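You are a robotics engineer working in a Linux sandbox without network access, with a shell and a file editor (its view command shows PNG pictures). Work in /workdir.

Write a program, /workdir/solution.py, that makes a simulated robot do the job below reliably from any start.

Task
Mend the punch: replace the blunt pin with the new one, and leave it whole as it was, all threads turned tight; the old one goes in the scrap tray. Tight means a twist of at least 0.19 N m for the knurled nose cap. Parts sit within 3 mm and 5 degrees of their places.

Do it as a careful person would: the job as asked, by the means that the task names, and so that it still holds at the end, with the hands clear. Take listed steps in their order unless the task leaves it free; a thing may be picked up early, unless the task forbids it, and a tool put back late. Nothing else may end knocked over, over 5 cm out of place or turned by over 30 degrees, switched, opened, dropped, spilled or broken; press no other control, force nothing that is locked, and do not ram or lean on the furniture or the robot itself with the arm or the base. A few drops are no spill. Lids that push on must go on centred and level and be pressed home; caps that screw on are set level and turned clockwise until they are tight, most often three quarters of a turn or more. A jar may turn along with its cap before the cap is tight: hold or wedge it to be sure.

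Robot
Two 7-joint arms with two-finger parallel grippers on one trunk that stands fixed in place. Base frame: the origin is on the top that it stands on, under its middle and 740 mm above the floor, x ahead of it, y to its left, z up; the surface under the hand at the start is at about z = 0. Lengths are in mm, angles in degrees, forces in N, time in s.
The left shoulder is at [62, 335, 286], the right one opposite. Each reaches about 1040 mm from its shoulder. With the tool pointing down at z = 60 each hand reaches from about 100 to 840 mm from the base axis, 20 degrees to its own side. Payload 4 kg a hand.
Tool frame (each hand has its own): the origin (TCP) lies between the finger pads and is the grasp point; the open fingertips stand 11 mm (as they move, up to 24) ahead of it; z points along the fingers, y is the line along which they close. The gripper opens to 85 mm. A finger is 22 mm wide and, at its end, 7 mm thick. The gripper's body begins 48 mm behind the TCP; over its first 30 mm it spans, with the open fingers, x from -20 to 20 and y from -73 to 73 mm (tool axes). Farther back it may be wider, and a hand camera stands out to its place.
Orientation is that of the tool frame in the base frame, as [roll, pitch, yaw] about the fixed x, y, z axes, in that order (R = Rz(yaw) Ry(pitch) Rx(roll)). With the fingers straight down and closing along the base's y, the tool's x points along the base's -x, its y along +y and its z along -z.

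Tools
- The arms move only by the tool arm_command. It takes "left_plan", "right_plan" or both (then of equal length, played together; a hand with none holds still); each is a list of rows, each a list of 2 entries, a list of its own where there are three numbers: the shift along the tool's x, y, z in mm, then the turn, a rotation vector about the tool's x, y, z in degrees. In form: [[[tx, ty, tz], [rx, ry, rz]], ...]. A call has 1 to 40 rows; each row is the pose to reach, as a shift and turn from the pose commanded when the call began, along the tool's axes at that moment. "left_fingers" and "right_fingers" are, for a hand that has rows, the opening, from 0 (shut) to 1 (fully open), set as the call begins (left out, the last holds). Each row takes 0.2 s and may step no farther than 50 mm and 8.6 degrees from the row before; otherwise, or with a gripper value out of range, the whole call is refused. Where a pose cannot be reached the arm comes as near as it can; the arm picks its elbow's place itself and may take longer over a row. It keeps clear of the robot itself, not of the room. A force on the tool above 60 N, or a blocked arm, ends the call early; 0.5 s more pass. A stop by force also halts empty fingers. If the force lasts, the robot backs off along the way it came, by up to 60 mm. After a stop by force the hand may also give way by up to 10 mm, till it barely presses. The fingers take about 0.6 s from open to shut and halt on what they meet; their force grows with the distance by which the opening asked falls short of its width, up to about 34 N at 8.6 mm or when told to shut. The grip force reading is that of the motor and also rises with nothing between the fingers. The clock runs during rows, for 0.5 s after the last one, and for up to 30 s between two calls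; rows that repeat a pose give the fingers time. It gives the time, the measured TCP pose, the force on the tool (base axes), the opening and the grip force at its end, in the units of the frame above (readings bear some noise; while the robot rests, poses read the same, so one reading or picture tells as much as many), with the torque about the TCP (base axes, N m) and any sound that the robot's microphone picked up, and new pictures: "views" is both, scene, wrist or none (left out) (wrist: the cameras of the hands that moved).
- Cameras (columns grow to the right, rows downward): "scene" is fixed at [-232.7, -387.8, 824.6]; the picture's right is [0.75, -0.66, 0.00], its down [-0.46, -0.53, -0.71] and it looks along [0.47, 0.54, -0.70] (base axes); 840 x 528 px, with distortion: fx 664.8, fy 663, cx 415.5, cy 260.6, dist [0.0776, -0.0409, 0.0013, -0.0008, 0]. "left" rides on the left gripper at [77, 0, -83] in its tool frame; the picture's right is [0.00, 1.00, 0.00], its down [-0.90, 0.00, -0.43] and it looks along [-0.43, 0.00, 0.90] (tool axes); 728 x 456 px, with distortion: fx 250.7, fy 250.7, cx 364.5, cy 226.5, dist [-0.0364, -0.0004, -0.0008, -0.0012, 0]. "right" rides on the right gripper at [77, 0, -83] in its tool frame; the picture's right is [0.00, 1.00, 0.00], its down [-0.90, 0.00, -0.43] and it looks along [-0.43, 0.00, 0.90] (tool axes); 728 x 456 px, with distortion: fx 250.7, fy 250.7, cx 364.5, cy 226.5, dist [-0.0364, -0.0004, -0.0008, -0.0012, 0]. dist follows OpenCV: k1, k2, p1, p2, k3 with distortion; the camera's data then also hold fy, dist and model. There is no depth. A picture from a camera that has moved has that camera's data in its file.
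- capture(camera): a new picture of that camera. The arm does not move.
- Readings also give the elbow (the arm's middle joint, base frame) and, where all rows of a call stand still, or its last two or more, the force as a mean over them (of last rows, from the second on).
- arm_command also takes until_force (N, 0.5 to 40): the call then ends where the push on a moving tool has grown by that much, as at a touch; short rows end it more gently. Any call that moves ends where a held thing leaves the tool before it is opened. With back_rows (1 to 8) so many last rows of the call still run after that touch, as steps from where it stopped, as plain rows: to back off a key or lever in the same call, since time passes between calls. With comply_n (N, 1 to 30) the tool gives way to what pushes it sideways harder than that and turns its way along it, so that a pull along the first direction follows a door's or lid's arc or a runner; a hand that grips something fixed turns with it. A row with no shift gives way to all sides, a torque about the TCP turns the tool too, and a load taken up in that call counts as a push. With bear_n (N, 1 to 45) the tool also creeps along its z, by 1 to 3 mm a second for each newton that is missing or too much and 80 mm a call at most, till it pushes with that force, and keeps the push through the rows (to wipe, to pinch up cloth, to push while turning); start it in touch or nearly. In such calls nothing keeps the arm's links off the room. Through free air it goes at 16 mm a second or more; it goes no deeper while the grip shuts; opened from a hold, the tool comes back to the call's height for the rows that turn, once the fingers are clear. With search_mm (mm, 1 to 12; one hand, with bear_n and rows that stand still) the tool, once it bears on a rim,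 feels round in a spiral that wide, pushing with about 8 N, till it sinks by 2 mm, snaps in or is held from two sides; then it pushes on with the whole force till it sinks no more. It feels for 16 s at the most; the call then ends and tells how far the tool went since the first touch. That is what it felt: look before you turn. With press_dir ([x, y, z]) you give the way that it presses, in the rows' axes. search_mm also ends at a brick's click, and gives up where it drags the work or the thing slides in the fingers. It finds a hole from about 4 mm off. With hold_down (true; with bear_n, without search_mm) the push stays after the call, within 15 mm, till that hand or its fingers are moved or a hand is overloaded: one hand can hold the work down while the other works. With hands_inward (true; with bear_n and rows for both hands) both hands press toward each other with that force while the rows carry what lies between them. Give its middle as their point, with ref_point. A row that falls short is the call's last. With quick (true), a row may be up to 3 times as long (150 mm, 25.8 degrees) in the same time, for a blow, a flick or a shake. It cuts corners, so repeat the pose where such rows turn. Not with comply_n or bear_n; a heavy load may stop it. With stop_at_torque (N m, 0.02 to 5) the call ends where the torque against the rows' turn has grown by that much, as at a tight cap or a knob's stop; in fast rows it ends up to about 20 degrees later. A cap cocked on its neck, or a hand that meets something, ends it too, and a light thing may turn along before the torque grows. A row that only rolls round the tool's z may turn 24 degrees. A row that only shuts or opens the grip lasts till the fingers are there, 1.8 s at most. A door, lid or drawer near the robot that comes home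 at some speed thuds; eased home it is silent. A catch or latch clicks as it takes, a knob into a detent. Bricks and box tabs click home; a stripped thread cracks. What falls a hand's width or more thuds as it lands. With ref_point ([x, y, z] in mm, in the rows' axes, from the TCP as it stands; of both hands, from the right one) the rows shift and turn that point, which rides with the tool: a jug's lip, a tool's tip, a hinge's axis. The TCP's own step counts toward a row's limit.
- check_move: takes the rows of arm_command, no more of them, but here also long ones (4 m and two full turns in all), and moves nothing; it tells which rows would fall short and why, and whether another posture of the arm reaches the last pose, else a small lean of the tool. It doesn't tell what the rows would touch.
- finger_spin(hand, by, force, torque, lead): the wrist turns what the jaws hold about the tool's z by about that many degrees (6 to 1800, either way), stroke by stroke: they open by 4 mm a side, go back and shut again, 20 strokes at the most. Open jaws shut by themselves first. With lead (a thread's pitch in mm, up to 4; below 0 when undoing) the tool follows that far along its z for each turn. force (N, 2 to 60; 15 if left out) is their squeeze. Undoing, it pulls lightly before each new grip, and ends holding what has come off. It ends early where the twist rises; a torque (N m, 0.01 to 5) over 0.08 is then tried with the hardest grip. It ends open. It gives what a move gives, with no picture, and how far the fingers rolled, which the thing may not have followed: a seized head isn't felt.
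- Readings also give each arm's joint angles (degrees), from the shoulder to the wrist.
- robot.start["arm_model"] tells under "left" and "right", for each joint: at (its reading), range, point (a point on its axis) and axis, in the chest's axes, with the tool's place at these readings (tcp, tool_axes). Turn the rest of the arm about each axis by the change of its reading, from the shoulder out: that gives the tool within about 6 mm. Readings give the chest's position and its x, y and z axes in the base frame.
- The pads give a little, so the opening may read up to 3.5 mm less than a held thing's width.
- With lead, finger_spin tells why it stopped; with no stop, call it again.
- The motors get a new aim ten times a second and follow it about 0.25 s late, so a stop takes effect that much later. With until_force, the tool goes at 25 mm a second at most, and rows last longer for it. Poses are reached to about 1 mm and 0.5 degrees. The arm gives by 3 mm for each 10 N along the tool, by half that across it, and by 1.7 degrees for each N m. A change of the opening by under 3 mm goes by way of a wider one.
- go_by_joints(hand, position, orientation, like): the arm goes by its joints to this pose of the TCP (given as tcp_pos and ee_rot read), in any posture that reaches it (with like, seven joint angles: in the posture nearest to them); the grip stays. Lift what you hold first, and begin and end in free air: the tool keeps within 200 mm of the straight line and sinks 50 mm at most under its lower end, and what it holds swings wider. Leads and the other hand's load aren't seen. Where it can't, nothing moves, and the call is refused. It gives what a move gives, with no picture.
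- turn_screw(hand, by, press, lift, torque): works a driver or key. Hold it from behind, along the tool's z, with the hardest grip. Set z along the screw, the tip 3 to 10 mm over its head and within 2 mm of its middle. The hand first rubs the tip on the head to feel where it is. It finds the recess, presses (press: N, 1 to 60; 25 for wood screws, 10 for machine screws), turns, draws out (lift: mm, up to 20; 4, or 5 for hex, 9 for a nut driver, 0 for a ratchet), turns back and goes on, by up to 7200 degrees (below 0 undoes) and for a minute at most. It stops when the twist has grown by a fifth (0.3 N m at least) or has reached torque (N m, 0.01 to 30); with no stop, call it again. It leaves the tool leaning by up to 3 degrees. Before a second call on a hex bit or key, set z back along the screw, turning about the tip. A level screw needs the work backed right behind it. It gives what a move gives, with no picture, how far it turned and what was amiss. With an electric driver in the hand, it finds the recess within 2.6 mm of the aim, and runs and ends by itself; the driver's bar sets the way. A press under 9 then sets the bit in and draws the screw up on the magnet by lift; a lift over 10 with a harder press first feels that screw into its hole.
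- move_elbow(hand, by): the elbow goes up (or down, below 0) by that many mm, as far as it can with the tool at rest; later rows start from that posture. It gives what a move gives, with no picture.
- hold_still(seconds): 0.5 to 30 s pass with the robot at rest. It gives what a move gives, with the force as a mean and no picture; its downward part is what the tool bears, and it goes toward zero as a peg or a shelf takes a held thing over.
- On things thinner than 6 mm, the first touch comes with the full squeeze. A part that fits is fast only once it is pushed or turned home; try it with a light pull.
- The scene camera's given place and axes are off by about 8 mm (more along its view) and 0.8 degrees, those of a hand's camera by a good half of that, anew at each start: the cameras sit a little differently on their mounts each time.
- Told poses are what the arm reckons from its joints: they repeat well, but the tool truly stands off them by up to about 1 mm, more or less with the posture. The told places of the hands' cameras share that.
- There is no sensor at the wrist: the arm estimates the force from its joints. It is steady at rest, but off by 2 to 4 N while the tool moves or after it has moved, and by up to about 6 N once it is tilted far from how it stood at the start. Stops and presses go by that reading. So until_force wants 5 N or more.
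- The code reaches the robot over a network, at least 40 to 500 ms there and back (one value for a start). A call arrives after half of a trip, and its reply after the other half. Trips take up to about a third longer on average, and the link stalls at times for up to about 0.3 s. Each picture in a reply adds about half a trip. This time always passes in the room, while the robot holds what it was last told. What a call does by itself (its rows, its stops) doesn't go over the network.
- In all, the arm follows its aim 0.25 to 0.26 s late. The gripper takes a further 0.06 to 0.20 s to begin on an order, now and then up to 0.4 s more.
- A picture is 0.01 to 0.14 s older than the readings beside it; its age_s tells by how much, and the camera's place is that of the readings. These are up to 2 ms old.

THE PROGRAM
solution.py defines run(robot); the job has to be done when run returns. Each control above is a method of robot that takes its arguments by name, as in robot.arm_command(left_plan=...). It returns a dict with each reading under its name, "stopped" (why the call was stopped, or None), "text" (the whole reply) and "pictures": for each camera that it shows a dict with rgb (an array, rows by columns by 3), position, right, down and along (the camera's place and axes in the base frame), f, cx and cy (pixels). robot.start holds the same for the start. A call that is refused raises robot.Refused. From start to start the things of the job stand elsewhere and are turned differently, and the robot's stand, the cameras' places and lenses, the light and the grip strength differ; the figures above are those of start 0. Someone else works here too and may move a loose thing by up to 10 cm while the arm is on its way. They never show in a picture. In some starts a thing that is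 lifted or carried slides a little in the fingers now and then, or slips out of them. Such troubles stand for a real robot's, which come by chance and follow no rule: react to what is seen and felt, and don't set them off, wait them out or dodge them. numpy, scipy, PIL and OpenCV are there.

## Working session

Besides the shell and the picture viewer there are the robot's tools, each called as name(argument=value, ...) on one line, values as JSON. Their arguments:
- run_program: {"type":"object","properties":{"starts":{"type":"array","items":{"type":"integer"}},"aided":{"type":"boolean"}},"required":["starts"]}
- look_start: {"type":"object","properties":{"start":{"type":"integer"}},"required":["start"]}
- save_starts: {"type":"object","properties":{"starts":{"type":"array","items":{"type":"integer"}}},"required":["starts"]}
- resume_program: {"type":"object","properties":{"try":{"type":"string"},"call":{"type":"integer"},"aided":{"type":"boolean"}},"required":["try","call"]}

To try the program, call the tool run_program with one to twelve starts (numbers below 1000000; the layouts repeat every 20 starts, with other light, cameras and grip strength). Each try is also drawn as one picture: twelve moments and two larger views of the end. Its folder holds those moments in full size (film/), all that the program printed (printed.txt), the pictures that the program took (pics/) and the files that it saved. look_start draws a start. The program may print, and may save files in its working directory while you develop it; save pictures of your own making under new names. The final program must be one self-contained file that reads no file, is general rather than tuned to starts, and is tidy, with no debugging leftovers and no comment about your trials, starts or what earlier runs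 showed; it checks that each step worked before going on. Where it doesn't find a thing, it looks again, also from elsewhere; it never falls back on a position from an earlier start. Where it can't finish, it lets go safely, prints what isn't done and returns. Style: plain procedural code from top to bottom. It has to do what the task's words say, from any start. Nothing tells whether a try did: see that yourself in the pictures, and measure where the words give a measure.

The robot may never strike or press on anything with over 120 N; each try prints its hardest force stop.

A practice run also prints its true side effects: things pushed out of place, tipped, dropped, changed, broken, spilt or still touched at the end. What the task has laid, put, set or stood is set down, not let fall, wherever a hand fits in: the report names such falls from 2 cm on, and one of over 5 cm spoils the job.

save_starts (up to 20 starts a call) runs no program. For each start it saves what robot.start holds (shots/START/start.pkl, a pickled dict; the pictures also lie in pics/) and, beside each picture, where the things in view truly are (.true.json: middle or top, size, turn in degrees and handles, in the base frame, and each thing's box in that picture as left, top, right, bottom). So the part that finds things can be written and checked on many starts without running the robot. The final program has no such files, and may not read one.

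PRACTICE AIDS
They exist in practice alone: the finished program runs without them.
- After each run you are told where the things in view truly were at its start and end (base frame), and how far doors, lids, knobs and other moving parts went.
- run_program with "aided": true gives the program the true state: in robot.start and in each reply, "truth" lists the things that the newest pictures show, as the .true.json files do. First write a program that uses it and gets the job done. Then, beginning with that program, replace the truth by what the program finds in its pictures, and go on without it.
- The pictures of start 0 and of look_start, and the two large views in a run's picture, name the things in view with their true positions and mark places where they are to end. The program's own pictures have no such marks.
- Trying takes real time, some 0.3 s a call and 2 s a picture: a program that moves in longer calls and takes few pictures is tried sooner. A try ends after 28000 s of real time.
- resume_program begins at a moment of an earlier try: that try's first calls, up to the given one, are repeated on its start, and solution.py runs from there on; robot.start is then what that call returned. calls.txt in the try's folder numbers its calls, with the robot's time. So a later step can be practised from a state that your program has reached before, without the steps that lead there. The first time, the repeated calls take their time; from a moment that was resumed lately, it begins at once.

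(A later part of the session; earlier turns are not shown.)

```bash
cd /workdir && ls && wc -l src/*.py && cat src/00_head.py src/10_see.py
```

```text
build.py
consts.py
core.py
geo.py
lib0.py
lib1.py
parts.py
pics
runs
see.py
shots
solution.py
src
start0
tmp
  100 src/00_head.py
  210 src/10_see.py
  118 src/20_parts.py
  118 src/30_room.py
  186 src/40_move.py
  126 src/50_look.py
  365 src/60_job.py
   36 src/dev.py
 1259 total
"""Mend the marking punch: strip it, scrap the blunt pin, and build it up again round the new pin.

Lengths are in mm and angles in degrees, in the base frame unless said otherwise. A hand's
orientation is a yaw (the side that its camera is on) and a lean (the fingers tip toward that side).
"""
import functools
import math

import cv2
import numpy as np
from scipy import ndimage, optimize
from scipy.spatial.transform import Rotation

HANDS = ("left", "right")
SIDE = {"left": 1.0, "right": -1.0}
SHOULDER = {"left": np.array([62.0, 335.0, 286.0]), "right": np.array([62.0, -335.0, 286.0])}
UP = np.array([0.0, 0.0, 1.0])
UPPER_ARM, FOREARM, WRIST_LENGTH = 421.0, 314.0, 310.0

MAP_CENTRE, MAP_HALF, MAP_PITCH = (440.0, 0.0), 560.0, 4.0
MAP_LEVELS = (0, 15, 30, 45, 65, 85, 110, 140, 170, 200, 235, 270, 300)

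THREAD_PITCH, THREAD_LENGTH, STROKE = 1.5, 6.0, 160.0
TIGHT_TWIST = 0.3

# Each part is a solid of revolution, measured along its axis from its foot.
#   profile, rims: (station, radius) of its outline and of its visible circles
#   mark, droop: the station that it rests on when it lies, and its slope then
#   grip, bite: the station that is gripped, and how far the fingertips pass it
#   width, opening: the finger gap on it and round it
#   seat: the height of its foot when it is set on the punch
PIN = dict(rims=[(19, 10.5), (23, 10.5)], radius=10.5, mark=21.0, droop=5.5, bite=16.0, width=12.0, opening=34.0, seat=57.0, colour=None)
PIN_TAIL = [(0, 6), (19, 6), (19.01, 10.5), (23, 10.5), (23.01, 6)]
PARTS = {
    "old pin": dict(PIN, profile=PIN_TAIL + [(74, 6), (79, 3.5)], length=79.0, grip=62.0),
    "new pin": dict(PIN, profile=PIN_TAIL + [(68, 6), (80, 0.8)], length=80.0, grip=48.0),
    "spring": dict(profile=[(0, 10.5), (22, 10.5)], rims=[(0, 10.5), (22, 10.5)], length=22.0, radius=10.5, mark=11.0, droop=0.0,
                   grip=11.0, bite=7.0, width=21.0, opening=42.0, seat=80.0, colour="green"),
    "bush": dict(profile=[(0, 11), (16, 11)], rims=[(0, 11), (16, 11), (16, 7.5)], length=16.0, radius=11.0, mark=8.0, droop=0.0,
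                 grip=8.0, bite=5.5, width=22.0, opening=42.0, seat=102.0, colour="bronze"),
    "cap": dict(profile=[(0, 18), (55, 18), (58, 16)], rims=[(0, 18), (58, 16)], length=58.0, radius=18.0, mark=29.0, droop=0.0,
                grip=35.0, bite=15.0, width=36.0, opening=54.0, seat=71.0, colour="black"),
}

state = {}


class Stuck(Exception):
    """A step can't be done."""


class Dropped(Exception):
    """The held part has left the fingers."""


# ---------------------------------------------------------------- geometry

def heading(angle):
    return np.array([math.cos(math.radians(angle)), math.sin(math.radians(angle)), 0.0])


def bearing(vector):
    return math.degrees(math.atan2(vector[1], vector[0]))


def wrap(angle):
    return (angle + 180.0) % 360.0 - 180.0


def at(point, height):
    return np.array([point[0], point[1], height], float)


def apart(first, second):
    """The level distance between two points."""
    return math.hypot(first[0] - second[0], first[1] - second[1])


def grid(centre, half, pitch, height):
    """A level square of points round a centre, indexed by x, then y."""
    steps = np.arange(-half, half + pitch / 2, pitch)
    x, y = np.meshgrid(centre[0] + steps, centre[1] + steps, indexing="ij")
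    return np.dstack([x, y, np.full(x.shape, float(height))])


def tool_axes(yaw, lean):
    sin, cos = math.sin(math.radians(lean)), math.cos(math.radians(lean))
    return np.column_stack([cos * heading(yaw) + sin * UP, heading(yaw - 90.0), sin * heading(yaw) - cos * UP])


def yaw_and_lean(axes):
    yaw = wrap(bearing(axes[:, 1]) + 90.0)
    return yaw, math.degrees(math.atan2(axes[:, 2] @ heading(yaw), -axes[2, 2]))


def fingertip(gap):
    """How far the fingertips stand ahead of the TCP at a finger gap."""
    return 24.0 - 13.0 * (gap / 85.0) ** 3


# ---------------------------------------------------------------- pictures

def project(view, points):
    """Pixels of base-frame points; those behind or far beside the camera land outside the picture."""
    local = (np.asarray(points, float) - view["position"]) @ view["axes"]
    depth = np.maximum(local[..., 2], 1e-3)
    x, y = local[..., 0] / depth, local[..., 1] / depth
    k1, k2, p1, p2 = view["dist"][:4]
    square = np.minimum(x * x + y * y, 4.5)
    radial = 1.0 + square * (k1 + k2 * square)
    x, y = np.clip(x, -3.0, 3.0), np.clip(y, -3.0, 3.0)
    column = x * radial + 2 * p1 * x * y + p2 * (square + 2 * x * x)
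    row = y * radial + 2 * p2 * x * y + p1 * (square + 2 * y * y)
    pixels = np.stack([view["f"] * column + view["cx"], view["fy"] * row + view["cy"]], -1)
    return np.where(local[..., 2:] > 5.0, pixels, -1000.0)


def sample(image, pixels):
    """Values of an image at an array of pixels, zero outside it."""
    flat = pixels.reshape(-1, 2).astype(np.float32)
    padded = np.zeros((-(-len(flat) // 1024) * 1024, 2), np.float32)
    padded[:len(flat)] = flat
    values = cv2.remap(image, padded.reshape(-1, 1024, 2), None, cv2.INTER_LINEAR)
    return values.reshape((-1,) + image.shape[2:])[:len(flat)].reshape(pixels.shape[:-1] + image.shape[2:])


def new_view(hand, picture, gap):
    """A hand camera's picture with its told pose and the tool's pose and opening at that moment."""
    view = {key: picture[key] for key in ("rgb", "f", "fy", "cx", "cy", "dist")}
    told = np.column_stack([picture["right"], picture["down"], picture["along"]])
    view.update(hand=hand, told=(np.array(picture["position"], float), told), tool=measured(hand), gap=gap)
    return view


def mounted(view, error):
    """The view with its camera shifted and turned on its mount by six values."""
    position, axes = view["told"]
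    return dict(view, position=position + axes @ error[:3], axes=axes @ Rotation.from_rotvec(error[3:6], degrees=True).as_matrix())


def tones(rgb, blur):
    """Red against green, green against blue, and brightness, all as logarithms."""
    logs = np.log(cv2.GaussianBlur(rgb.astype(np.float32), (0, 0), blur) + 12.0)
    return np.dstack([logs[..., 0] - logs[..., 1], logs[..., 1] - logs[..., 2], logs.mean(2)])


def table_hue(views):
    """The commonest bright hue in front of the robot, as one camera sees it."""
    values = np.concatenate([sample(tones(view["rgb"], 1.5), project(mounted(view, np.zeros(6)), grid((330, 0), 250, 8, 0))).reshape(-1, 3) for view in views])
    hues = values[values[:, 2] > np.percentile(values[:, 2], 90) - 0.6, :2]
    hue = np.median(hues, 0)
    for _ in range(4):
        hue = hues[np.linalg.norm(hues - hue, axis=1) < 0.05].mean(0)
    return hue


def gripper_mask(view):
    """The pixels that the hand's own gripper leaves free."""
    half = view["gap"] / 2.0
    tip = fingertip(view["gap"])
    pad = [(x, y, z) for x in (-12.0, 12.0) for y, z in ((half - 0.5, tip + 1.5), (half + 9.0, tip + 1.5), (half - 0.5, tip - 40.0), (half + 17.0, tip - 30.0))]
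    links = [(x, y, z) for x in (-20.0, 20.0) for y, z in ((half + 2.0, tip - 38.0), (half + 30.0, tip - 34.0), (8.0, -70.0), (75.0, -70.0))]
    body = [(x, y, -48.0) for x in (-40.0, 30.0) for y in (-38.0, 38.0)]
    free = np.ones(view["rgb"].shape[:2], np.uint8)
    origin, axes = view["tool"]
    for points in (pad, links, body):
        for side in (-1.0, 1.0):
            pixels = project(view, origin + (np.array(points) * [1.0, side, 1.0]) @ axes.T)
            cv2.fillConvexPoly(free, cv2.convexHull(np.round(pixels).astype(np.int32)), 0)
    return free.astype(np.float32)


def edge_field(tone):
    """Each pixel's edge direction as a doubled angle, scaled against the contrast around it."""
    weighted = tone * np.float32([2.0, 2.0, 1.0])
    across, along = (cv2.Sobel(weighted, cv2.CV_32F, *order, scale=0.125) for order in ((1, 0), (0, 1)))
    energy = (across ** 2 + along ** 2).sum(2)
    floor = 4.0 * np.percentile(energy, 25) + 0.012 ** 2
    scale = np.sqrt((energy + floor) * (cv2.GaussianBlur(energy, (0, 0), 2.5) + floor))
    return np.dstack([(across ** 2 - along ** 2).sum(2), 2.0 * (across * along).sum(2)]) / scale[..., None]


def read_view(view):
    """The view with its corrected pose, colour masks and edges."""
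    view = mounted(view, state["mount"].get(view["hand"], np.zeros(6)))
    free = gripper_mask(view)
    tone = tones(view["rgb"], 1.2)
    tone[..., :2] -= state["hue"][view["hand"]]
    like_table = (np.abs(tone[..., 0]) < 0.07) & (tone[..., 1] > -0.08) & (tone[..., 1] < 0.14) & (free > 0)
    tone[..., 2] -= np.percentile(tone[like_table, 2], 60) if like_table.any() else 5.0
    red, yellow, light = cv2.split(tone)
    masks = {"table": like_table & (light > -0.8),
             "blue": yellow < -0.5,
             "red": (red > 0.4) & (yellow < 0.25) & (light > -1.7),
             "black": light < -1.05,
             "yellow": (yellow > 0.4) & (red > -0.1) & (light > -0.9),
             "green": (red < -0.3) & (yellow > -0.15),
             "bronze": (yellow > 0.17) & (red > 0.0) & (light > -1.3)}
    view.update({name: mask * free for name, mask in masks.items()})
    view.update(free=free, tone=tone, edges=edge_field(tones(view["rgb"], 0.8)) * free[..., None])
    return view


def share(views, name, points, spread=0):
    """For each point, the share of the views that see it in which it falls on a mask."""
    hits, seen = 0.0, 0.0
    for view in views:
        pixels = project(view, points)
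        mask = cv2.dilate(view[name], np.ones((spread, spread))) if spread else view[name]
        hits, seen = hits + sample(mask * view["free"], pixels), seen + sample(view["free"], pixels)
    return hits / np.maximum(seen, min(2.0, len(views)))


# ---------------------------------------------------------------- the punch and the cameras' mounts

def find_punch(views):
    """Where a red tip stands over a black cap over a blue block, or None."""
    def layer(name, height, spread=0):
        return share(views, name, grid(MAP_CENTRE, MAP_HALF, MAP_PITCH, height), spread)
    blue = ndimage.uniform_filter(layer("blue", 30.0), 15)
    score = ndimage.gaussian_filter(blue * layer("black", 100.0) * layer("red", 129.0, 7), 1.0)
    best = np.unravel_index(score.argmax(), score.shape)
    return grid(MAP_CENTRE, MAP_HALF, MAP_PITCH, 0.0)[best] if score[best] > 0.15 else None


def screw_places(centre, turn):
    return np.array([at(centre, 12.7) + i * 51.0 * heading(turn) + j * 36.0 * heading(turn + 90.0) for i in (-1, 1) for j in (-1, 1)])


def find_screws(views, centre, slack):
    """The plate's turn, and (view number, screw number, pixel) for each of its screws that shows."""
    plane = grid(centre, 95.0, 0.5, 12.7)
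    ring = np.exp(-((np.hypot(*np.mgrid[-13:14, -13:14]) * 0.5 - 3.3) / 1.5) ** 2).astype(np.float32)
    matches = []
    for view in views:
        level = sample(cv2.cvtColor(view["rgb"], cv2.COLOR_RGB2GRAY).astype(np.float32), project(view, plane))
        matches.append(cv2.matchTemplate(np.pad(level, 13, mode="edge"), ring, cv2.TM_CCOEFF_NORMED))
    wide = [cv2.GaussianBlur(cv2.dilate(np.maximum(match, 0.0) ** 3, np.ones((slack, slack))), (0, 0), 2.0) for match in matches]

    def cells(turn):
        return np.round((screw_places(centre, turn) - plane[0, 0])[:, :2] / 0.5).astype(int)

    def votes(image, turn):
        return sum(image[i - 44:i + 45, j - 44:j + 45] for i, j in cells(turn))

    turn = max(np.arange(0.0, 180.0, 1.5), key=lambda angle: sum(votes(image, angle).max() for image in wide))
    sightings = []
    for number, (view, match, image) in enumerate(zip(views, matches, wide)):
        shift = np.array(ndimage.maximum_position(votes(image, turn))) - 44
        for screw, corner in enumerate(cells(turn) + shift - slack):
            i, j = corner + ndimage.maximum_position(match[corner[0]:corner[0] + 2 * slack + 1, corner[1]:corner[1] + 2 * slack + 1])
            if match[i, j] > 0.62:
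                middle = np.array(ndimage.center_of_mass(np.maximum(match[i - 3:i + 4, j - 3:j + 4] - match[i, j] + 0.2, 0.0))) - 3.0
                sightings.append((number, screw, project(view, plane[i, j] + 0.5 * at(middle, 0.0))))
    return turn, sightings


def fit_mount(views, centre):
    """The camera's error on its mount and the punch's axis and turn, from the plate's screws, or None."""
    error = np.zeros(6)
    for slack in (13, 7):
        turn, sightings = find_screws([mounted(view, error) for view in views], centre, slack)
        if len(sightings) < 12:
            return None

        def misfit(values):
            moved, places = [mounted(view, values) for view in views], screw_places(values[6:8], values[8])
            misses = [project(moved[number], places[screw]) - pixel for number, screw, pixel in sightings]
            return np.concatenate(misses + [values[:3] * 0.02, values[3:6] * 0.2])

        fit = optimize.least_squares(misfit, np.r_[error, centre[:2], turn], loss="cauchy", f_scale=0.6, x_scale="jac")
        error, centre, turn = fit.x[:6], at(fit.x[6:8], 0.0), fit.x[8]
    return (error, centre, turn) if np.percentile(np.abs(fit.fun), 80) < 0.8 else None


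# ---------------------------------------------------------------- the tray and the room

def find_tray(views, near, half):
    """The middle of the yellow tray and the direction of its long side, or None."""
    plane = grid(near, half + 102.0, 3.0, 25.0)
    pixels = [project(view, plane) for view in views]
    yellow = sum(sample(view["yellow"], place) for view, place in zip(views, pixels))
    seen = sum(sample(view["free"] * (1.0 - view["black"]), place) for view, place in zip(views, pixels))
    evidence, known = (2.0 * yellow - seen) / np.maximum(seen, 1.0), np.minimum(seen, 1.0)
    offsets = grid((0.0, 0.0), 102.0, 3.0, 0.0)
    best = (0.0, None, None)
    for turn in np.arange(0.0, 180.0, 3.0):
        outside = np.maximum(np.abs(offsets @ heading(turn)) - 65.0, np.abs(offsets @ heading(turn + 90.0)) - 50.0)
        template = np.where(outside < 14.0, np.clip(-outside / 2.0, -1.0, 1.0), 0.0).astype(np.float32)
        weight = np.maximum(cv2.matchTemplate(known, np.abs(template), cv2.TM_CCORR), 0.3 * np.abs(template).sum())
        score = cv2.matchTemplate(evidence, template, cv2.TM_CCORR) / weight
        best = max(best, (score.max(), at(plane[34:, 34:][ndimage.maximum_position(score)], 0.0), turn), key=lambda entry: entry[0])
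    note('tray', best)  # dev
    return best[1:] if best[0] > 0.55 else None


def height_map(views):
    """For each cell of the table, the lowest height at which some view looks through to bare table."""
    masks = [cv2.erode(cv2.morphologyEx(view["table"], cv2.MORPH_CLOSE, np.ones((3, 3))), np.ones((3, 3))) for view in views]
    heights = np.full(grid(MAP_CENTRE, MAP_HALF, MAP_PITCH, 0.0).shape[:2], 300.0)
    for height in MAP_LEVELS[:-1]:
        closed = heights == 300.0
        points = grid(MAP_CENTRE, MAP_HALF, MAP_PITCH, height)[closed]
        pixels = [project(view, points) for view in views]
        through = sum(sample(mask, place) for mask, place in zip(masks, pixels))
        seen = sum(sample(view["free"], place) for view, place in zip(views, pixels))
        heights[closed] = np.where(through > np.clip(0.4 * seen, 0.9, 2.5), height, 300.0)
    return ndimage.grey_closing(heights, 5)
```

```bash
cd /workdir && cat src/20_parts.py src/30_room.py
```

```text
# ---------------------------------------------------------------- loose parts, as solids of revolution

def outline(name, foot, axis, eye):
    """Points on a part's visible edges, and the edges' directions, as seen from a place."""
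    part = PARTS[name]
    stations, radii = np.array(part["profile"], float).T
    side = np.cross(axis, foot + axis * stations[-1] / 2 - eye + 1e-3)
    side /= np.linalg.norm(side)
    front = np.cross(axis, side)
    points, tangents = [], []
    for station in np.arange(2.0, stations[-1] - 1.0, 4.0):
        radius = np.interp(station, stations, radii)
        slope = (np.interp(station + 0.2, stations, radii) - radius) / 0.2
        for sign in (-1.0, 1.0):
            points.append(foot + station * axis + sign * radius * side)
            tangents.append(axis + sign * slope * side)
    for station, radius in part["rims"]:
        for angle in np.linspace(0.0, 2 * np.pi, 20, endpoint=False):
            points.append(foot + station * axis + radius * (np.cos(angle) * side + np.sin(angle) * front))
            tangents.append(np.cos(angle) * front - np.sin(angle) * side)
    points, tangents = np.array(points), np.array(tangents)
    toward = (eye - points) / np.linalg.norm(eye - points, axis=1, keepdims=True)
    probes = points[:, None] + np.array([1.5, 3.0, 6.0, 10.0, 15.0, 22.0, 32.0, 45.0])[:, None] * toward[:, None] - foot
    along = probes @ axis
    inside = np.linalg.norm(probes - along[..., None] * axis, axis=2) < np.interp(along, stations, radii, 0.0, 0.0) - 0.5
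    shown = ~inside.any(1)
    return points[shown], tangents[shown]


def match(name, views, foot, axis, shifts):
    """How well a part's edges and colour agree with the views, for each shift of a pose."""
    part = PARTS[name]
    total, weight = 0.0, 0.0
    for view in views:
        points, tangents = outline(name, foot, axis, view["position"])
        run = project(view, points + 0.5 * tangents) - project(view, points)
        double = 2.0 * np.arctan2(run[:, 1], run[:, 0])
        pixels = project(view, points + shifts[:, None])
        edges, free = sample(view["edges"], pixels), sample(view["free"], pixels).mean(1)
        total += -(edges[..., 0] * np.cos(double) + edges[..., 1] * np.sin(double)).mean(1)
        weight += free
        if part["colour"]:
            middle = foot + axis * part["length"] / 2
            total += 0.5 * (sample(view[part["colour"]], project(view, middle + 0.75 * (points - middle) + shifts[:, None])).mean(1) - 0.6 * free)
    return total / np.maximum(weight, 0.6 * len(views))


def resting(name, point, direction):
    """Foot and axis of a part whose marked place is over a point: standing, or lying in a direction."""
    part = PARTS[name]
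    if direction is None:
        return at(point, floor_height(point)), UP
    axis = heading(direction) * math.cos(math.radians(part["droop"])) - UP * math.sin(math.radians(part["droop"]))
    return at(point, floor_height(point) + part["radius"]) - part["mark"] * axis, axis


def best_rest(name, views, point, directions, half, pitch):
    """The best match round a point among some ways of resting: score, point and direction."""
    shifts = grid((0.0, 0.0), half, pitch, 0.0).reshape(-1, 3)
    scores = np.array([match(name, views, *resting(name, point, direction), shifts) for direction in directions])
    way, shift = np.unravel_index(scores.argmax(), scores.shape)
    return scores[way, shift], at(point, 0.0) + shifts[shift], directions[way]


def refine_rest(name, views, point, direction, half):
    """A resting pose made exact by finer and finer searches."""
    for reach, pitch, swing in ((half, max(1.0, half / 8.0), 4.0), (1.5, 0.3, 1.0)):
        directions = [None] if direction is None else direction + swing * np.arange(-3, 4)
        score, point, direction = best_rest(name, views, point, directions, reach, pitch)
    return score, point, direction


def oddness(view):
    """How much each pixel differs from the ground around it."""
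    scale = np.array([150.0, 150.0, 50.0])
    ground = (cv2.medianBlur(np.clip(128.0 + view["tone"] * scale, 0, 255).astype(np.uint8), 31) - 128.0) / scale
    return np.minimum(np.linalg.norm((view["tone"] - ground) / [0.15, 0.15, 0.5], axis=2), 1.0).astype(np.float32)


def likely_points(name, views, near, half):
    """Free places where a part's colour shows, or for bare steel anything small and unlike the table."""
    colour = PARTS[name]["colour"]
    marked = [dict(view, sign=view[colour] if colour else oddness(view)) for view in views]
    plane = grid(near, half, 3.0, 0.0)
    evidence = np.maximum(*[ndimage.gaussian_filter(share(marked, "sign", plane + UP * height), 2.0) for height in (10.0, 22.0)])
    cells = np.argwhere((evidence == ndimage.maximum_filter(evidence, 7)) & (evidence > 0.12))
    points = plane[tuple(cells.T)][np.argsort(-evidence[tuple(cells.T)])]
    free = (room_clearance(points + 90.0 * UP) > 8.0) & (solid_clearance(points + 20.0 * UP, name) > 4.0)
    return points[free][:40]


def find_part(name, views, near, half):
    """Foot and axis of a part that stands or lies within a square, or None."""
    part = PARTS[name]
    points = likely_points(name, views, near, half)
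    fits = [refine_rest(name, views, point, None, 9.0) for point in points]
    if not any(fit[0] > 0.55 for fit in fits):
        for point in points[:16]:
            nearest = sorted(views, key=lambda view: apart(view["position"], point))[:3]
            rough = [best_rest(name, nearest, point - along * heading(direction), [direction], 7.5, 2.5)
                     for direction in np.arange(0.0, 360.0, 8.0) for along in np.arange(0.0, part["length"] / 1.5 - 10.0, 17.0)]
            fits.append(refine_rest(name, views, *max(rough, key=lambda fit: fit[0])[1:], 4.0))
    score, point, direction = max(fits, key=lambda fit: fit[0], default=(0.0, None, None))
    note('find', name, len(points), sorted(fits, key=lambda fit: -fit[0])[:3])  # dev
    return resting(name, point, direction) if score > 0.42 else None


def confirm_part(name, views, half):
    """Make a loose part's pose exact from close views; False if it isn't about where it was."""
    foot, axis = state["poses"][name]
    direction = None if axis[2] > 0.5 else bearing(axis)
    score, point, direction = refine_rest(name, views, foot + PARTS[name]["mark"] * axis, direction, half)
    note('confirm', name, score, point, direction, 'shift', resting(name, point, direction)[0] - foot, truth_of(name))  # dev
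    if score > 0.42:
        state["poses"][name] = resting(name, point, direction)
    return score > 0.42


# ---------------------------------------------------------------- clearance

def within(point, place, half_length, half_width):
    """Whether a point lies over a rectangle that is given by its middle and turn."""
    offset = at(point, 0.0) - place[0]
    return abs(offset @ heading(place[1])) < half_length and abs(offset @ heading(place[1] + 90.0)) < half_width


def floor_height(point):
    """The height of the punch's plate, the tray's floor or the table under a point."""
    return 12.0 if within(point, state["punch"], 60.0, 45.0) else 4.0 if within(point, state["tray"], 60.0, 45.0) else 0.0


def map_room(views):
    """Keep a field of distances to all that stands about and has no model of its own."""
    heights, cells = height_map(views), grid(MAP_CENTRE, MAP_HALF, MAP_PITCH, 0.0)
    modelled = cells[..., 0] < 125.0
    for (middle, turn), length, width in ((state["punch"], 95.0, 80.0), (state["tray"], 115.0, 85.0)):
        modelled |= (np.abs((cells - middle) @ heading(turn)) < length) & (np.abs((cells - middle) @ heading(turn + 90.0)) < width)
    for name, (foot, axis) in state["poses"].items():
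        for station in np.arange(0.0, PARTS[name]["length"], 10.0):
            modelled |= np.linalg.norm((cells - foot - station * axis)[..., :2], axis=2) < 16.0
    heights[modelled] = 0.0
    blobs, count = ndimage.label(heights > 0)
    heights[np.bincount(blobs.ravel(), minlength=count + 1)[blobs] * MAP_PITCH ** 2 < 400.0] = 0.0
    beside = {level: cv2.distanceTransform((heights < level).astype(np.uint8), cv2.DIST_L2, 5) * MAP_PITCH for level in MAP_LEVELS[1:]}
    state["room"] = np.dstack([np.min([np.maximum(distance, height - level) for level, distance in beside.items()], 0)
                               for height in np.arange(0.0, 440.0, MAP_PITCH).tolist()])
    state["bare"] = share(views, "table", cells)


def map_cells(points):
    """The map's indices for an array of points."""
    corner = at(MAP_CENTRE, MAP_HALF) - MAP_HALF
    return tuple(np.clip(np.round((points - corner) / MAP_PITCH).astype(int), 0, np.array(state["room"].shape) - 1).T)


def room_clearance(points):
    return state["room"][map_cells(points)]


def solid_clearance(points, skip=None):
    """For each point, about how far it is from the robot's stand, the punch, the tray and the parts."""
    punch, (tray, turn) = state["punch"], state["tray"]
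    boxes = [(*punch, 60.0, 45.0, 0.0, 12.0), (*punch, 34.0, 30.0, 0.0, 42.0), (np.array([-20.0, 0.0, 0.0]), 0.0, 90.0, 27.0, 83.0, 108.0)]
    for sign in (-1.0, 1.0):
        boxes.append((tray + sign * 63.0 * heading(turn), turn, 2.5, 50.0, 0.0, 28.0))
        boxes.append((tray + sign * 48.0 * heading(turn + 90.0), turn, 65.0, 2.5, 0.0, 28.0))
    rods = [(punch[0], UP, 15.0, 76.0), (np.zeros(3), UP, 49.0, 83.0), (105.0 * UP, np.array([-0.26, 0.0, 0.966]), 25.0, 700.0)]
    rods += [(at(SHOULDER[hand], 0.0), UP, 58.0, 340.0) for hand in HANDS]
    rods += [(foot, axis, PARTS[name]["radius"], PARTS[name]["length"]) for name, (foot, axis) in state["poses"].items() if name != skip]
    distances = []
    for middle, angle, length, width, low, high in boxes:
        offset = points - middle
        distances.append(np.max([np.abs(offset @ heading(angle)) - length, np.abs(offset @ heading(angle + 90.0)) - width, low - offset[:, 2], offset[:, 2] - high], 0))
    for foot, axis, radius, length in rods:
        along = (points - foot) @ axis
        distances.append(np.max([np.linalg.norm(points - foot - along[:, None] * axis, axis=1) - radius, -along, along - length], 0))
    return np.min(distances, 0)


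@functools.lru_cache
def hand_points(gap):
    """Points all over the fingers, palm, camera and wrist, in the tool frame."""
    half, tip = gap / 2.0, fingertip(gap)
    blocks = [((-11, 11), (half, half + 8), (tip - 10, tip), 8), ((-11, 11), (half, half + 14), (tip - 42, tip - 10), 11),
              ((-19, 19), (half, half + 33), (-48, tip - 42), 13), ((-20, 20), (0, 60 + 0.36 * half), (-98, -48), 14),
              ((-56, -30), (0, 18), (-125, -80), 18), ((38, 102), (0, 15), (-126, -80), 16), ((38, 84), (0, 47), (-175, -136), 16),
              ((-38, 38), (0, 38), (-240, -98), 20), ((-50, 50), (0, 50), (-360, -240), 26)]
    points = []
    for *spans, pitch in blocks:
        block = np.stack(np.meshgrid(*[np.linspace(low, high, math.ceil((high - low) / pitch) + 1) for low, high in spans]), -1)
        block[1:-1, 1:-1, 1:-1] = np.nan
        points.append(block[~np.isnan(block[..., 0])])
    points = np.concatenate(points)
    return np.concatenate([points, points * [1.0, -1.0, 1.0]])


def held_points():
    """Points all over the held part, in the tool frame."""
    name, foot, axis = state["held"]
    across = np.array([0.0, 1.0, 0.0]), np.cross(axis, [0.0, 1.0, 0.0])
    profile = np.array(PARTS[name]["profile"], float).T
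    stations = np.r_[profile[0], np.linspace(0.0, profile[0, -1], 6)]
    return np.array([foot + station * axis + np.interp(station, *profile) * (math.cos(angle) * across[0] + math.sin(angle) * across[1])
                     for station in stations for angle in np.arange(8) * math.pi / 4])


def clearance(hand, poses, gap, skip=None, load=False):
    """The least room round a hand and its forearm, and with load round what it holds, over some poses of the tool."""
    local = hand_points(round(gap))
    if load and state["held"]:
        local = np.concatenate([local, held_points()])
    points = np.concatenate([position + local @ axes.T for position, axes in poses])
    behind = np.tile(local[:, 2] < -30.0, len(poses))
    wrists = [position - WRIST_LENGTH * axes[:, 2] for position, axes in poses]
    forearm = np.concatenate([np.linspace(wrist, top_elbow(hand, wrist), 6) for wrist in wrists])
    return min(room_clearance(points).min(), solid_clearance(points, skip).min(), points[behind, 2].min(), room_clearance(forearm).min() - 60.0)


def top_elbow(hand, wrist):
    """Where the elbow is when it stands as high as it can for a place of the wrist."""
    reach = np.linalg.norm(wrist - SHOULDER[hand])
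    line = (wrist - SHOULDER[hand]) / reach
    along = min(UPPER_ARM, (UPPER_ARM ** 2 - FOREARM ** 2 + reach ** 2) / (2.0 * reach))
    upward = UP - line[2] * line
    return SHOULDER[hand] + along * line + math.sqrt(UPPER_ARM ** 2 - along ** 2) * upward / max(np.linalg.norm(upward), 1e-6)


def strain(hand, position, axes):
    """How near a pose is to the ends of the arm's reach and of its wrist's roll; infinite beyond them."""
    wrist = position - WRIST_LENGTH * axes[:, 2] - SHOULDER[hand]
    reach, roll = np.linalg.norm(wrist), abs(wrap(yaw_and_lean(axes)[0] - bearing(position - SHOULDER[hand])))
    if not 250.0 < reach < 715.0:
        return math.inf
    return max(0.0, 285.0 - reach) * 0.6 + max(0.0, reach - 600.0) * 0.3 + max(0.0, roll - 120.0) * 0.5
```

```bash
cd /workdir && cat src/40_move.py src/50_look.py
```

```text
# ---------------------------------------------------------------- moving

def measured(hand):
    reply = state["reply"]
    return np.array(reply[hand + "_tcp_pos"], float), Rotation.from_euler("xyz", reply[hand + "_ee_rot"], degrees=True).as_matrix()


def finger_gap():
    return state["reply"][state["hand"] + "_finger_gap"]


def aim():
    """The position, yaw and lean that the working hand was last sent to."""
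    position, axes = state["aim"][state["hand"]]
    return (position, *yaw_and_lean(axes))


def path(begin, end, step, turn):
    """Tool poses in even steps from one position, yaw and lean to another, turning the short way."""
    shift, spin, tip = end[0] - begin[0], wrap(end[1] - begin[1]), end[2] - begin[2]
    count = max(1, math.ceil(max(np.linalg.norm(shift) / step, math.hypot(spin, tip) / turn)))
    return [(begin[0] + part * shift, tool_axes(begin[1] + part * spin, begin[2] + part * tip)) for part in np.arange(1, count + 1) / count]


def as_rows(poses):
    start, axes = state["aim"][state["hand"]]
    return [[(axes.T @ (position - start)).tolist(), Rotation.from_matrix(axes.T @ turned).as_rotvec(degrees=True).tolist()] for position, turned in poses]


def play(poses, **options):
    """Send the working hand through poses; False if it was stopped or fell short."""
    hand = state["hand"]
    state["reply"] = state["robot"].arm_command(**{hand + "_plan": as_rows(poses)}, **options)
    note_move(hand, poses, options)  # dev
    arrived = not state["reply"]["stopped"] and "bear_n" not in options and np.linalg.norm(measured(hand)[0] - poses[-1][0]) < 6.0
    state["aim"][hand] = poses[-1] if arrived else measured(hand)
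    if state["held"]:
        if not arrived:
            state["reply"] = state["robot"].hold_still(seconds=0.7)
        if finger_gap() < PARTS[state["held"][0]]["width"] - 6.0:
            raise Dropped()
    return arrived


def move(position=None, yaw=None, lean=None, step=35.0, turn=7.5, **options):
    """Move the working hand in a straight line; what is left out stays as it is."""
    goal = [old if new is None else new for old, new in zip(aim(), (position, yaw, lean))]
    poses = path(aim(), goal, step, turn)
    return all(play(poses[first:first + 40], **options) for first in range(0, len(poses), 40))


def glide(position=None, yaw=None, lean=None):
    """Move through free air, and learn from the reading what the arm's aim really is."""
    if not move(position, yaw, lean) and not move(position, yaw, lean, until_force=15):
        raise Stuck("the arm didn't get where it was sent")
    position, axes = state["aim"][state["hand"]]
    state["aim"][state["hand"]] = (position + measured(state["hand"])[0]) / 2.0, axes


def feel_to(position, force=7.0):
    """Move slowly to a position; False if the hand touched something on the way."""
    return move(position, step=4.0, until_force=force)


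def set_fingers(gap):
    play([state["aim"][state["hand"]]] * 3, **{state["hand"] + "_fingers": gap / 85.0})


def roll(angle, pace=22.0, **options):
    """Turn the hand about its own axis, anticlockwise seen from above; False if it was stopped."""
    position, axes = state["aim"][state["hand"]]
    count = math.ceil(abs(angle) / pace)
    return play([(position, axes @ Rotation.from_euler("z", -angle * row / count, degrees=True).as_matrix()) for row in range(1, count + 1)], **options)


def raise_elbow():
    """Bring the elbow back up if the arm has swung it down toward the table."""
    hand = state["hand"]
    position, axes = measured(hand)
    height = state["reply"][hand + "_elbow"][2]
    sag = top_elbow(hand, position - WRIST_LENGTH * axes[:, 2])[2] - height
    if sag > 45.0 and height < 600.0:
        state["reply"] = state["robot"].move_elbow(hand=hand, by=sag - 5.0)
        note('  elbow', sag, state["reply"][hand + "_elbow"], state["reply"][hand + "_joint angles"])  # dev


def in_reach(waypoints):
    """Whether the arm says that it can follow the working hand through some waypoints."""
    poses = [pose for begin, end in zip([aim()] + waypoints, waypoints) for pose in path(begin, end, 90.0, 25.0)]
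    verdict = state["robot"].check_move(**{state["hand"] + "_plan": as_rows(poses[:39] + poses[-1:])})["text"]
    note('route', waypoints[-1], verdict[22:110]) if 'short' in verdict else None  # dev
    return "short" not in verdict


def route(position, yaw, lean):
    """Waypoints up, across and down to a pose, at the lowest height that is clear and in reach; or None.

    The hand turns with no more than a slight lean, which keeps the wrist from flipping over.
    """
    hand, (start, yaw0, lean0) = state["hand"], aim()
    out0, out1 = bearing(start - SHOULDER[hand]), bearing(position - SHOULDER[hand])
    spin = wrap(yaw - out1) - wrap(yaw0 - out0) + wrap(out1 - out0)
    slight0, slight1 = (lean0, lean) if abs(spin) < 20.0 else np.clip([lean0, lean], -25.0, 25.0)
    for height in (0.0, 130.0, 160.0, 190.0, 220.0, 260.0, 300.0, 350.0, 400.0, 450.0):
        top, over = at(start, max(height, start[2])), at(position, max(height, position[2]))
        across = [(top + part * (over - top), yaw0 + part * spin, slight0 + part * (slight1 - slight0)) for part in np.linspace(0.0, 1.0, int(abs(spin) // 100.0) + 2)]
        waypoints = [(top, yaw0, lean0)] + across + [(over, yaw, lean)]
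        poses = [pose for begin, end in zip(waypoints, waypoints[1:]) for pose in path(begin, end, 20.0, 12.0)]
        if all(strain(hand, *pose) < math.inf for pose in poses) and clearance(hand, poses, finger_gap(), load=True) > 14.0:
            waypoints.append((position, yaw, lean))
            return waypoints if in_reach(waypoints) else None
    return None


def travel(waypoints):
    for position, yaw, lean in waypoints:
        start, yaw0, lean0 = aim()
        if np.linalg.norm(position - start) > 2.0 or abs(wrap(yaw - yaw0)) + abs(lean - lean0) > 1.0:
            glide(position, yaw, lean)
            raise_elbow()


def ranked(options, gap, skip=None, load=False):
    """The best few of (cost, hand, position, yaw, lean, way in), with strain and lack of room added to the cost."""
    costed = [(cost + strain(hand, position, tool_axes(yaw, lean)), hand, position, yaw, lean, way) for cost, hand, position, yaw, lean, way in options]
    best = []
    for cost, hand, position, yaw, lean, way in sorted(costed, key=lambda option: option[0]):
        if cost == math.inf or len(best) == 10 and cost > best[-1][0]:
            break
        room = clearance(hand, [(position + part * way, tool_axes(yaw, lean)) for part in (0.0, 0.3, 0.6, 1.0)], gap, skip, load)
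        if room > 1.5:
            best = sorted(best + [(cost + 120.0 / min(room, 20.0), hand, position, yaw, lean, way)], key=lambda option: option[0])[:10]
    return best


def approach(best):
    """Travel to the way in of the first ranked option that can be reached; its position, yaw and lean, or None."""
    for hand in dict.fromkeys(option[1] for option in best):
        use_hand(hand)
        for afresh in (False, True):
            if afresh or abs(state["reply"][hand + "_joint angles"][4]) > 110.0 and not state["held"]:
                go_home()
            for cost, _, position, yaw, lean, way in (option for option in best if option[1] == hand):
                waypoints = route(position + way, yaw, lean)
                if waypoints:
                    note('approach', hand, cost, position, yaw, lean)  # dev
                    travel(waypoints)
                    return position, yaw, lean
    return None


def turning_cost(hand, yaw):
    """The price of changing hands, or of turning the working one to a yaw."""
    return 0.03 * abs(wrap(yaw - aim()[1])) if hand == state["hand"] else 25.0


def go_home():
    """Raise the working hand and take it to its own side, in the arm's usual posture."""
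    hand = state["hand"]
    if aim()[0][2] < 345.0:
        glide(at(aim()[0], 350.0))
    state["reply"] = state["robot"].go_by_joints(hand=hand, position=[480.0, SIDE[hand] * 260.0, 350.0], orientation=[180.0, 0.0, 0.0],
                                                 like=[10.0, 20.0, 0.0, 85.0, 0.0, 75.0, -10.0])
    state["aim"][hand] = measured(hand)


def stow():
    """Lift the working hand from its home to where it is out of the other arm's way."""
    side = SIDE[state["hand"]]
    glide(np.array([450.0, side * 335.0, 450.0]), 0.0, 0.0)
    glide(np.array([520.0, side * 335.0, 640.0]), 0.0, 60.0)


def use_hand(hand):
    """Make a hand the working one, with the other stowed and its own camera calibrated."""
    if hand != state["hand"]:
        go_home()
        stow()
        state["hand"] = hand
        glide(np.array([450.0, SIDE[hand] * 335.0, 450.0]), 0.0, 0.0)
        go_home()
    if hand not in state["mount"]:
        calibrate()
    state["punch"] = state["punch by"].get(hand, state["punch"])


# ---------------------------------------------------------------- looking

def take_picture():
    hand = state["hand"]
    reply = state["robot"].capture(camera=hand)
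    note_picture(hand, reply)  # dev
    return new_view(hand, reply["pictures"][hand], finger_gap())


def look():
    return read_view(take_picture())


def pictures_round(point, offsets):
    """Pictures of a point from up to three sides, with the TCP at some offsets toward the camera's side."""
    hand, pictures = state["hand"], []
    outward = bearing(point - SHOULDER[hand])
    for side in (100.0, 10.0, -80.0):
        for offset in offsets:
            options = [(0.3 * height + 0.4 * abs(swing), hand, at(point, height) + offset * heading(outward + side + swing), outward + side + swing, 0.0, 0.0 * UP)
                       for height in (178.0, 215.0, 270.0, 340.0) for swing in (0.0, -20.0, 20.0)]
            if approach(ranked(options, finger_gap())):
                pictures.append(take_picture())
    return pictures


def calibrate():
    """Find how the working hand's camera sits on its mount, and where this arm meets the punch's axis."""
    hand, pictures = state["hand"], []
    state["mount"][hand] = np.zeros(6)
    for offsets in ((-55.0, 5.0), (-80.0, -25.0)):
        pictures += pictures_round(state["punch"][0], offsets)
        fit = fit_mount(pictures, state["punch"][0])
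        note('calibrate', hand, len(pictures), fit, truth_of('cap'))  # dev
        if fit:
            state["mount"][hand], state["punch by"][hand] = fit[0], fit[1:]
            state["pictures"] += pictures
            return
    raise Stuck("the screws of the punch's plate don't show")


def sweep(places):
    """Pictures from high over the working hand's side of the table, at (x, y to that side, lean)."""
    pictures = []
    for x, y, lean in places:
        glide(np.array([x, SIDE[state["hand"]] * y, 350.0]), 0.0, lean)
        pictures.append(take_picture())
    return pictures


def survey():
    """Look over the table with both hands, and find the punch and the tray."""
    for hand in HANDS:
        state["hand"] = hand
        set_fingers(85.0)
        glide(at(aim()[0], max(aim()[0][2], 350.0)))
    for hand in HANDS if measured("left")[0][1] + measured("right")[0][1] > 0 else HANDS[::-1]:
        state["hand"] = hand
        go_home()
    for places in (((480, 260, 0), (480, 20, 25), (420, 20, 0), (240, 20, 0), (280, 260, 0)), ((560, 260, 25), (560, 60, 0), (330, 60, 15), (330, 330, -10))):
        for hand in HANDS:
            state["hand"] = hand
            pictures = sweep(places)
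            state["hue"].setdefault(hand, table_hue(pictures))
            state["pictures"] += pictures
            glide(np.array([450.0, SIDE[hand] * 300.0, 350.0]), 0.0, 0.0)
        views = [read_view(picture) for picture in state["pictures"]]
        punch, state["tray"] = find_punch(views), find_tray(views, MAP_CENTRE, MAP_HALF)
        if punch is not None and state["tray"]:
            state["punch"] = punch, state["tray"][1]
            return views
    raise Stuck("the punch or the scrap tray isn't in sight")


def seated(name):
    """The pose of a part that is set on the punch."""
    return at(state["punch"][0], PARTS[name]["seat"]), UP


def on_punch(name):
    return name in state["poses"] and apart(state["poses"][name][0], state["punch"][0]) < 8.0


def height_on_punch(name, views):
    """How far over its seat a part shows on the punch's axis, or None."""
    rises = np.arange(-9.0, 30.0, 0.5)
    scores = match(name, views, *seated(name), rises[:, None] * UP)
    note('on punch', name, scores.max(), rises[scores.argmax()], truth_of(name))  # dev
    return rises[scores.argmax()] if scores.max() > 0.4 else None


def search(name, near):
    """Find a part that isn't where it was: round a point first, then farther and farther off."""
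    state["poses"].pop(name, None)
    set_fingers(85.0)
    punch = state["punch"][0]
    spots = [near, punch] + [punch + 220.0 * heading(angle) for angle in (90.0, -90.0, 0.0, 45.0, -45.0, 180.0)]
    for spot in spots:
        views = [read_view(picture) for picture in pictures_round(spot, (-30.0,))]
        if not views:
            continue
        rise = height_on_punch(name, views) if apart(spot, punch) < 90.0 else None
        pose = find_part(name, views, spot, 240.0) if rise is None else (seated(name)[0] + rise * UP, UP)
        if pose:
            state["poses"][name] = pose
            return
    raise Stuck("the %s isn't in sight" % name)


def check_tray():
    """Look at the tray from where the hand is; False if it has been moved."""
    middle, turn = state["tray"]
    seen = find_tray([look()], middle, 45.0)
    return bool(seen) and apart(seen[0], middle) < 16.0 and abs(wrap(2.0 * (seen[1] - turn))) < 30.0


def locate_tray():
    """Find the tray anew from above."""
    for spot in (state["tray"][0], (state["tray"][0] + state["punch"][0]) / 2.0):
        seen = find_tray([read_view(picture) for picture in pictures_round(spot, (-40.0,))], state["tray"][0], 210.0)
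        if seen:
            state["tray"] = seen
            return
    raise Stuck("the scrap tray isn't in sight")
```

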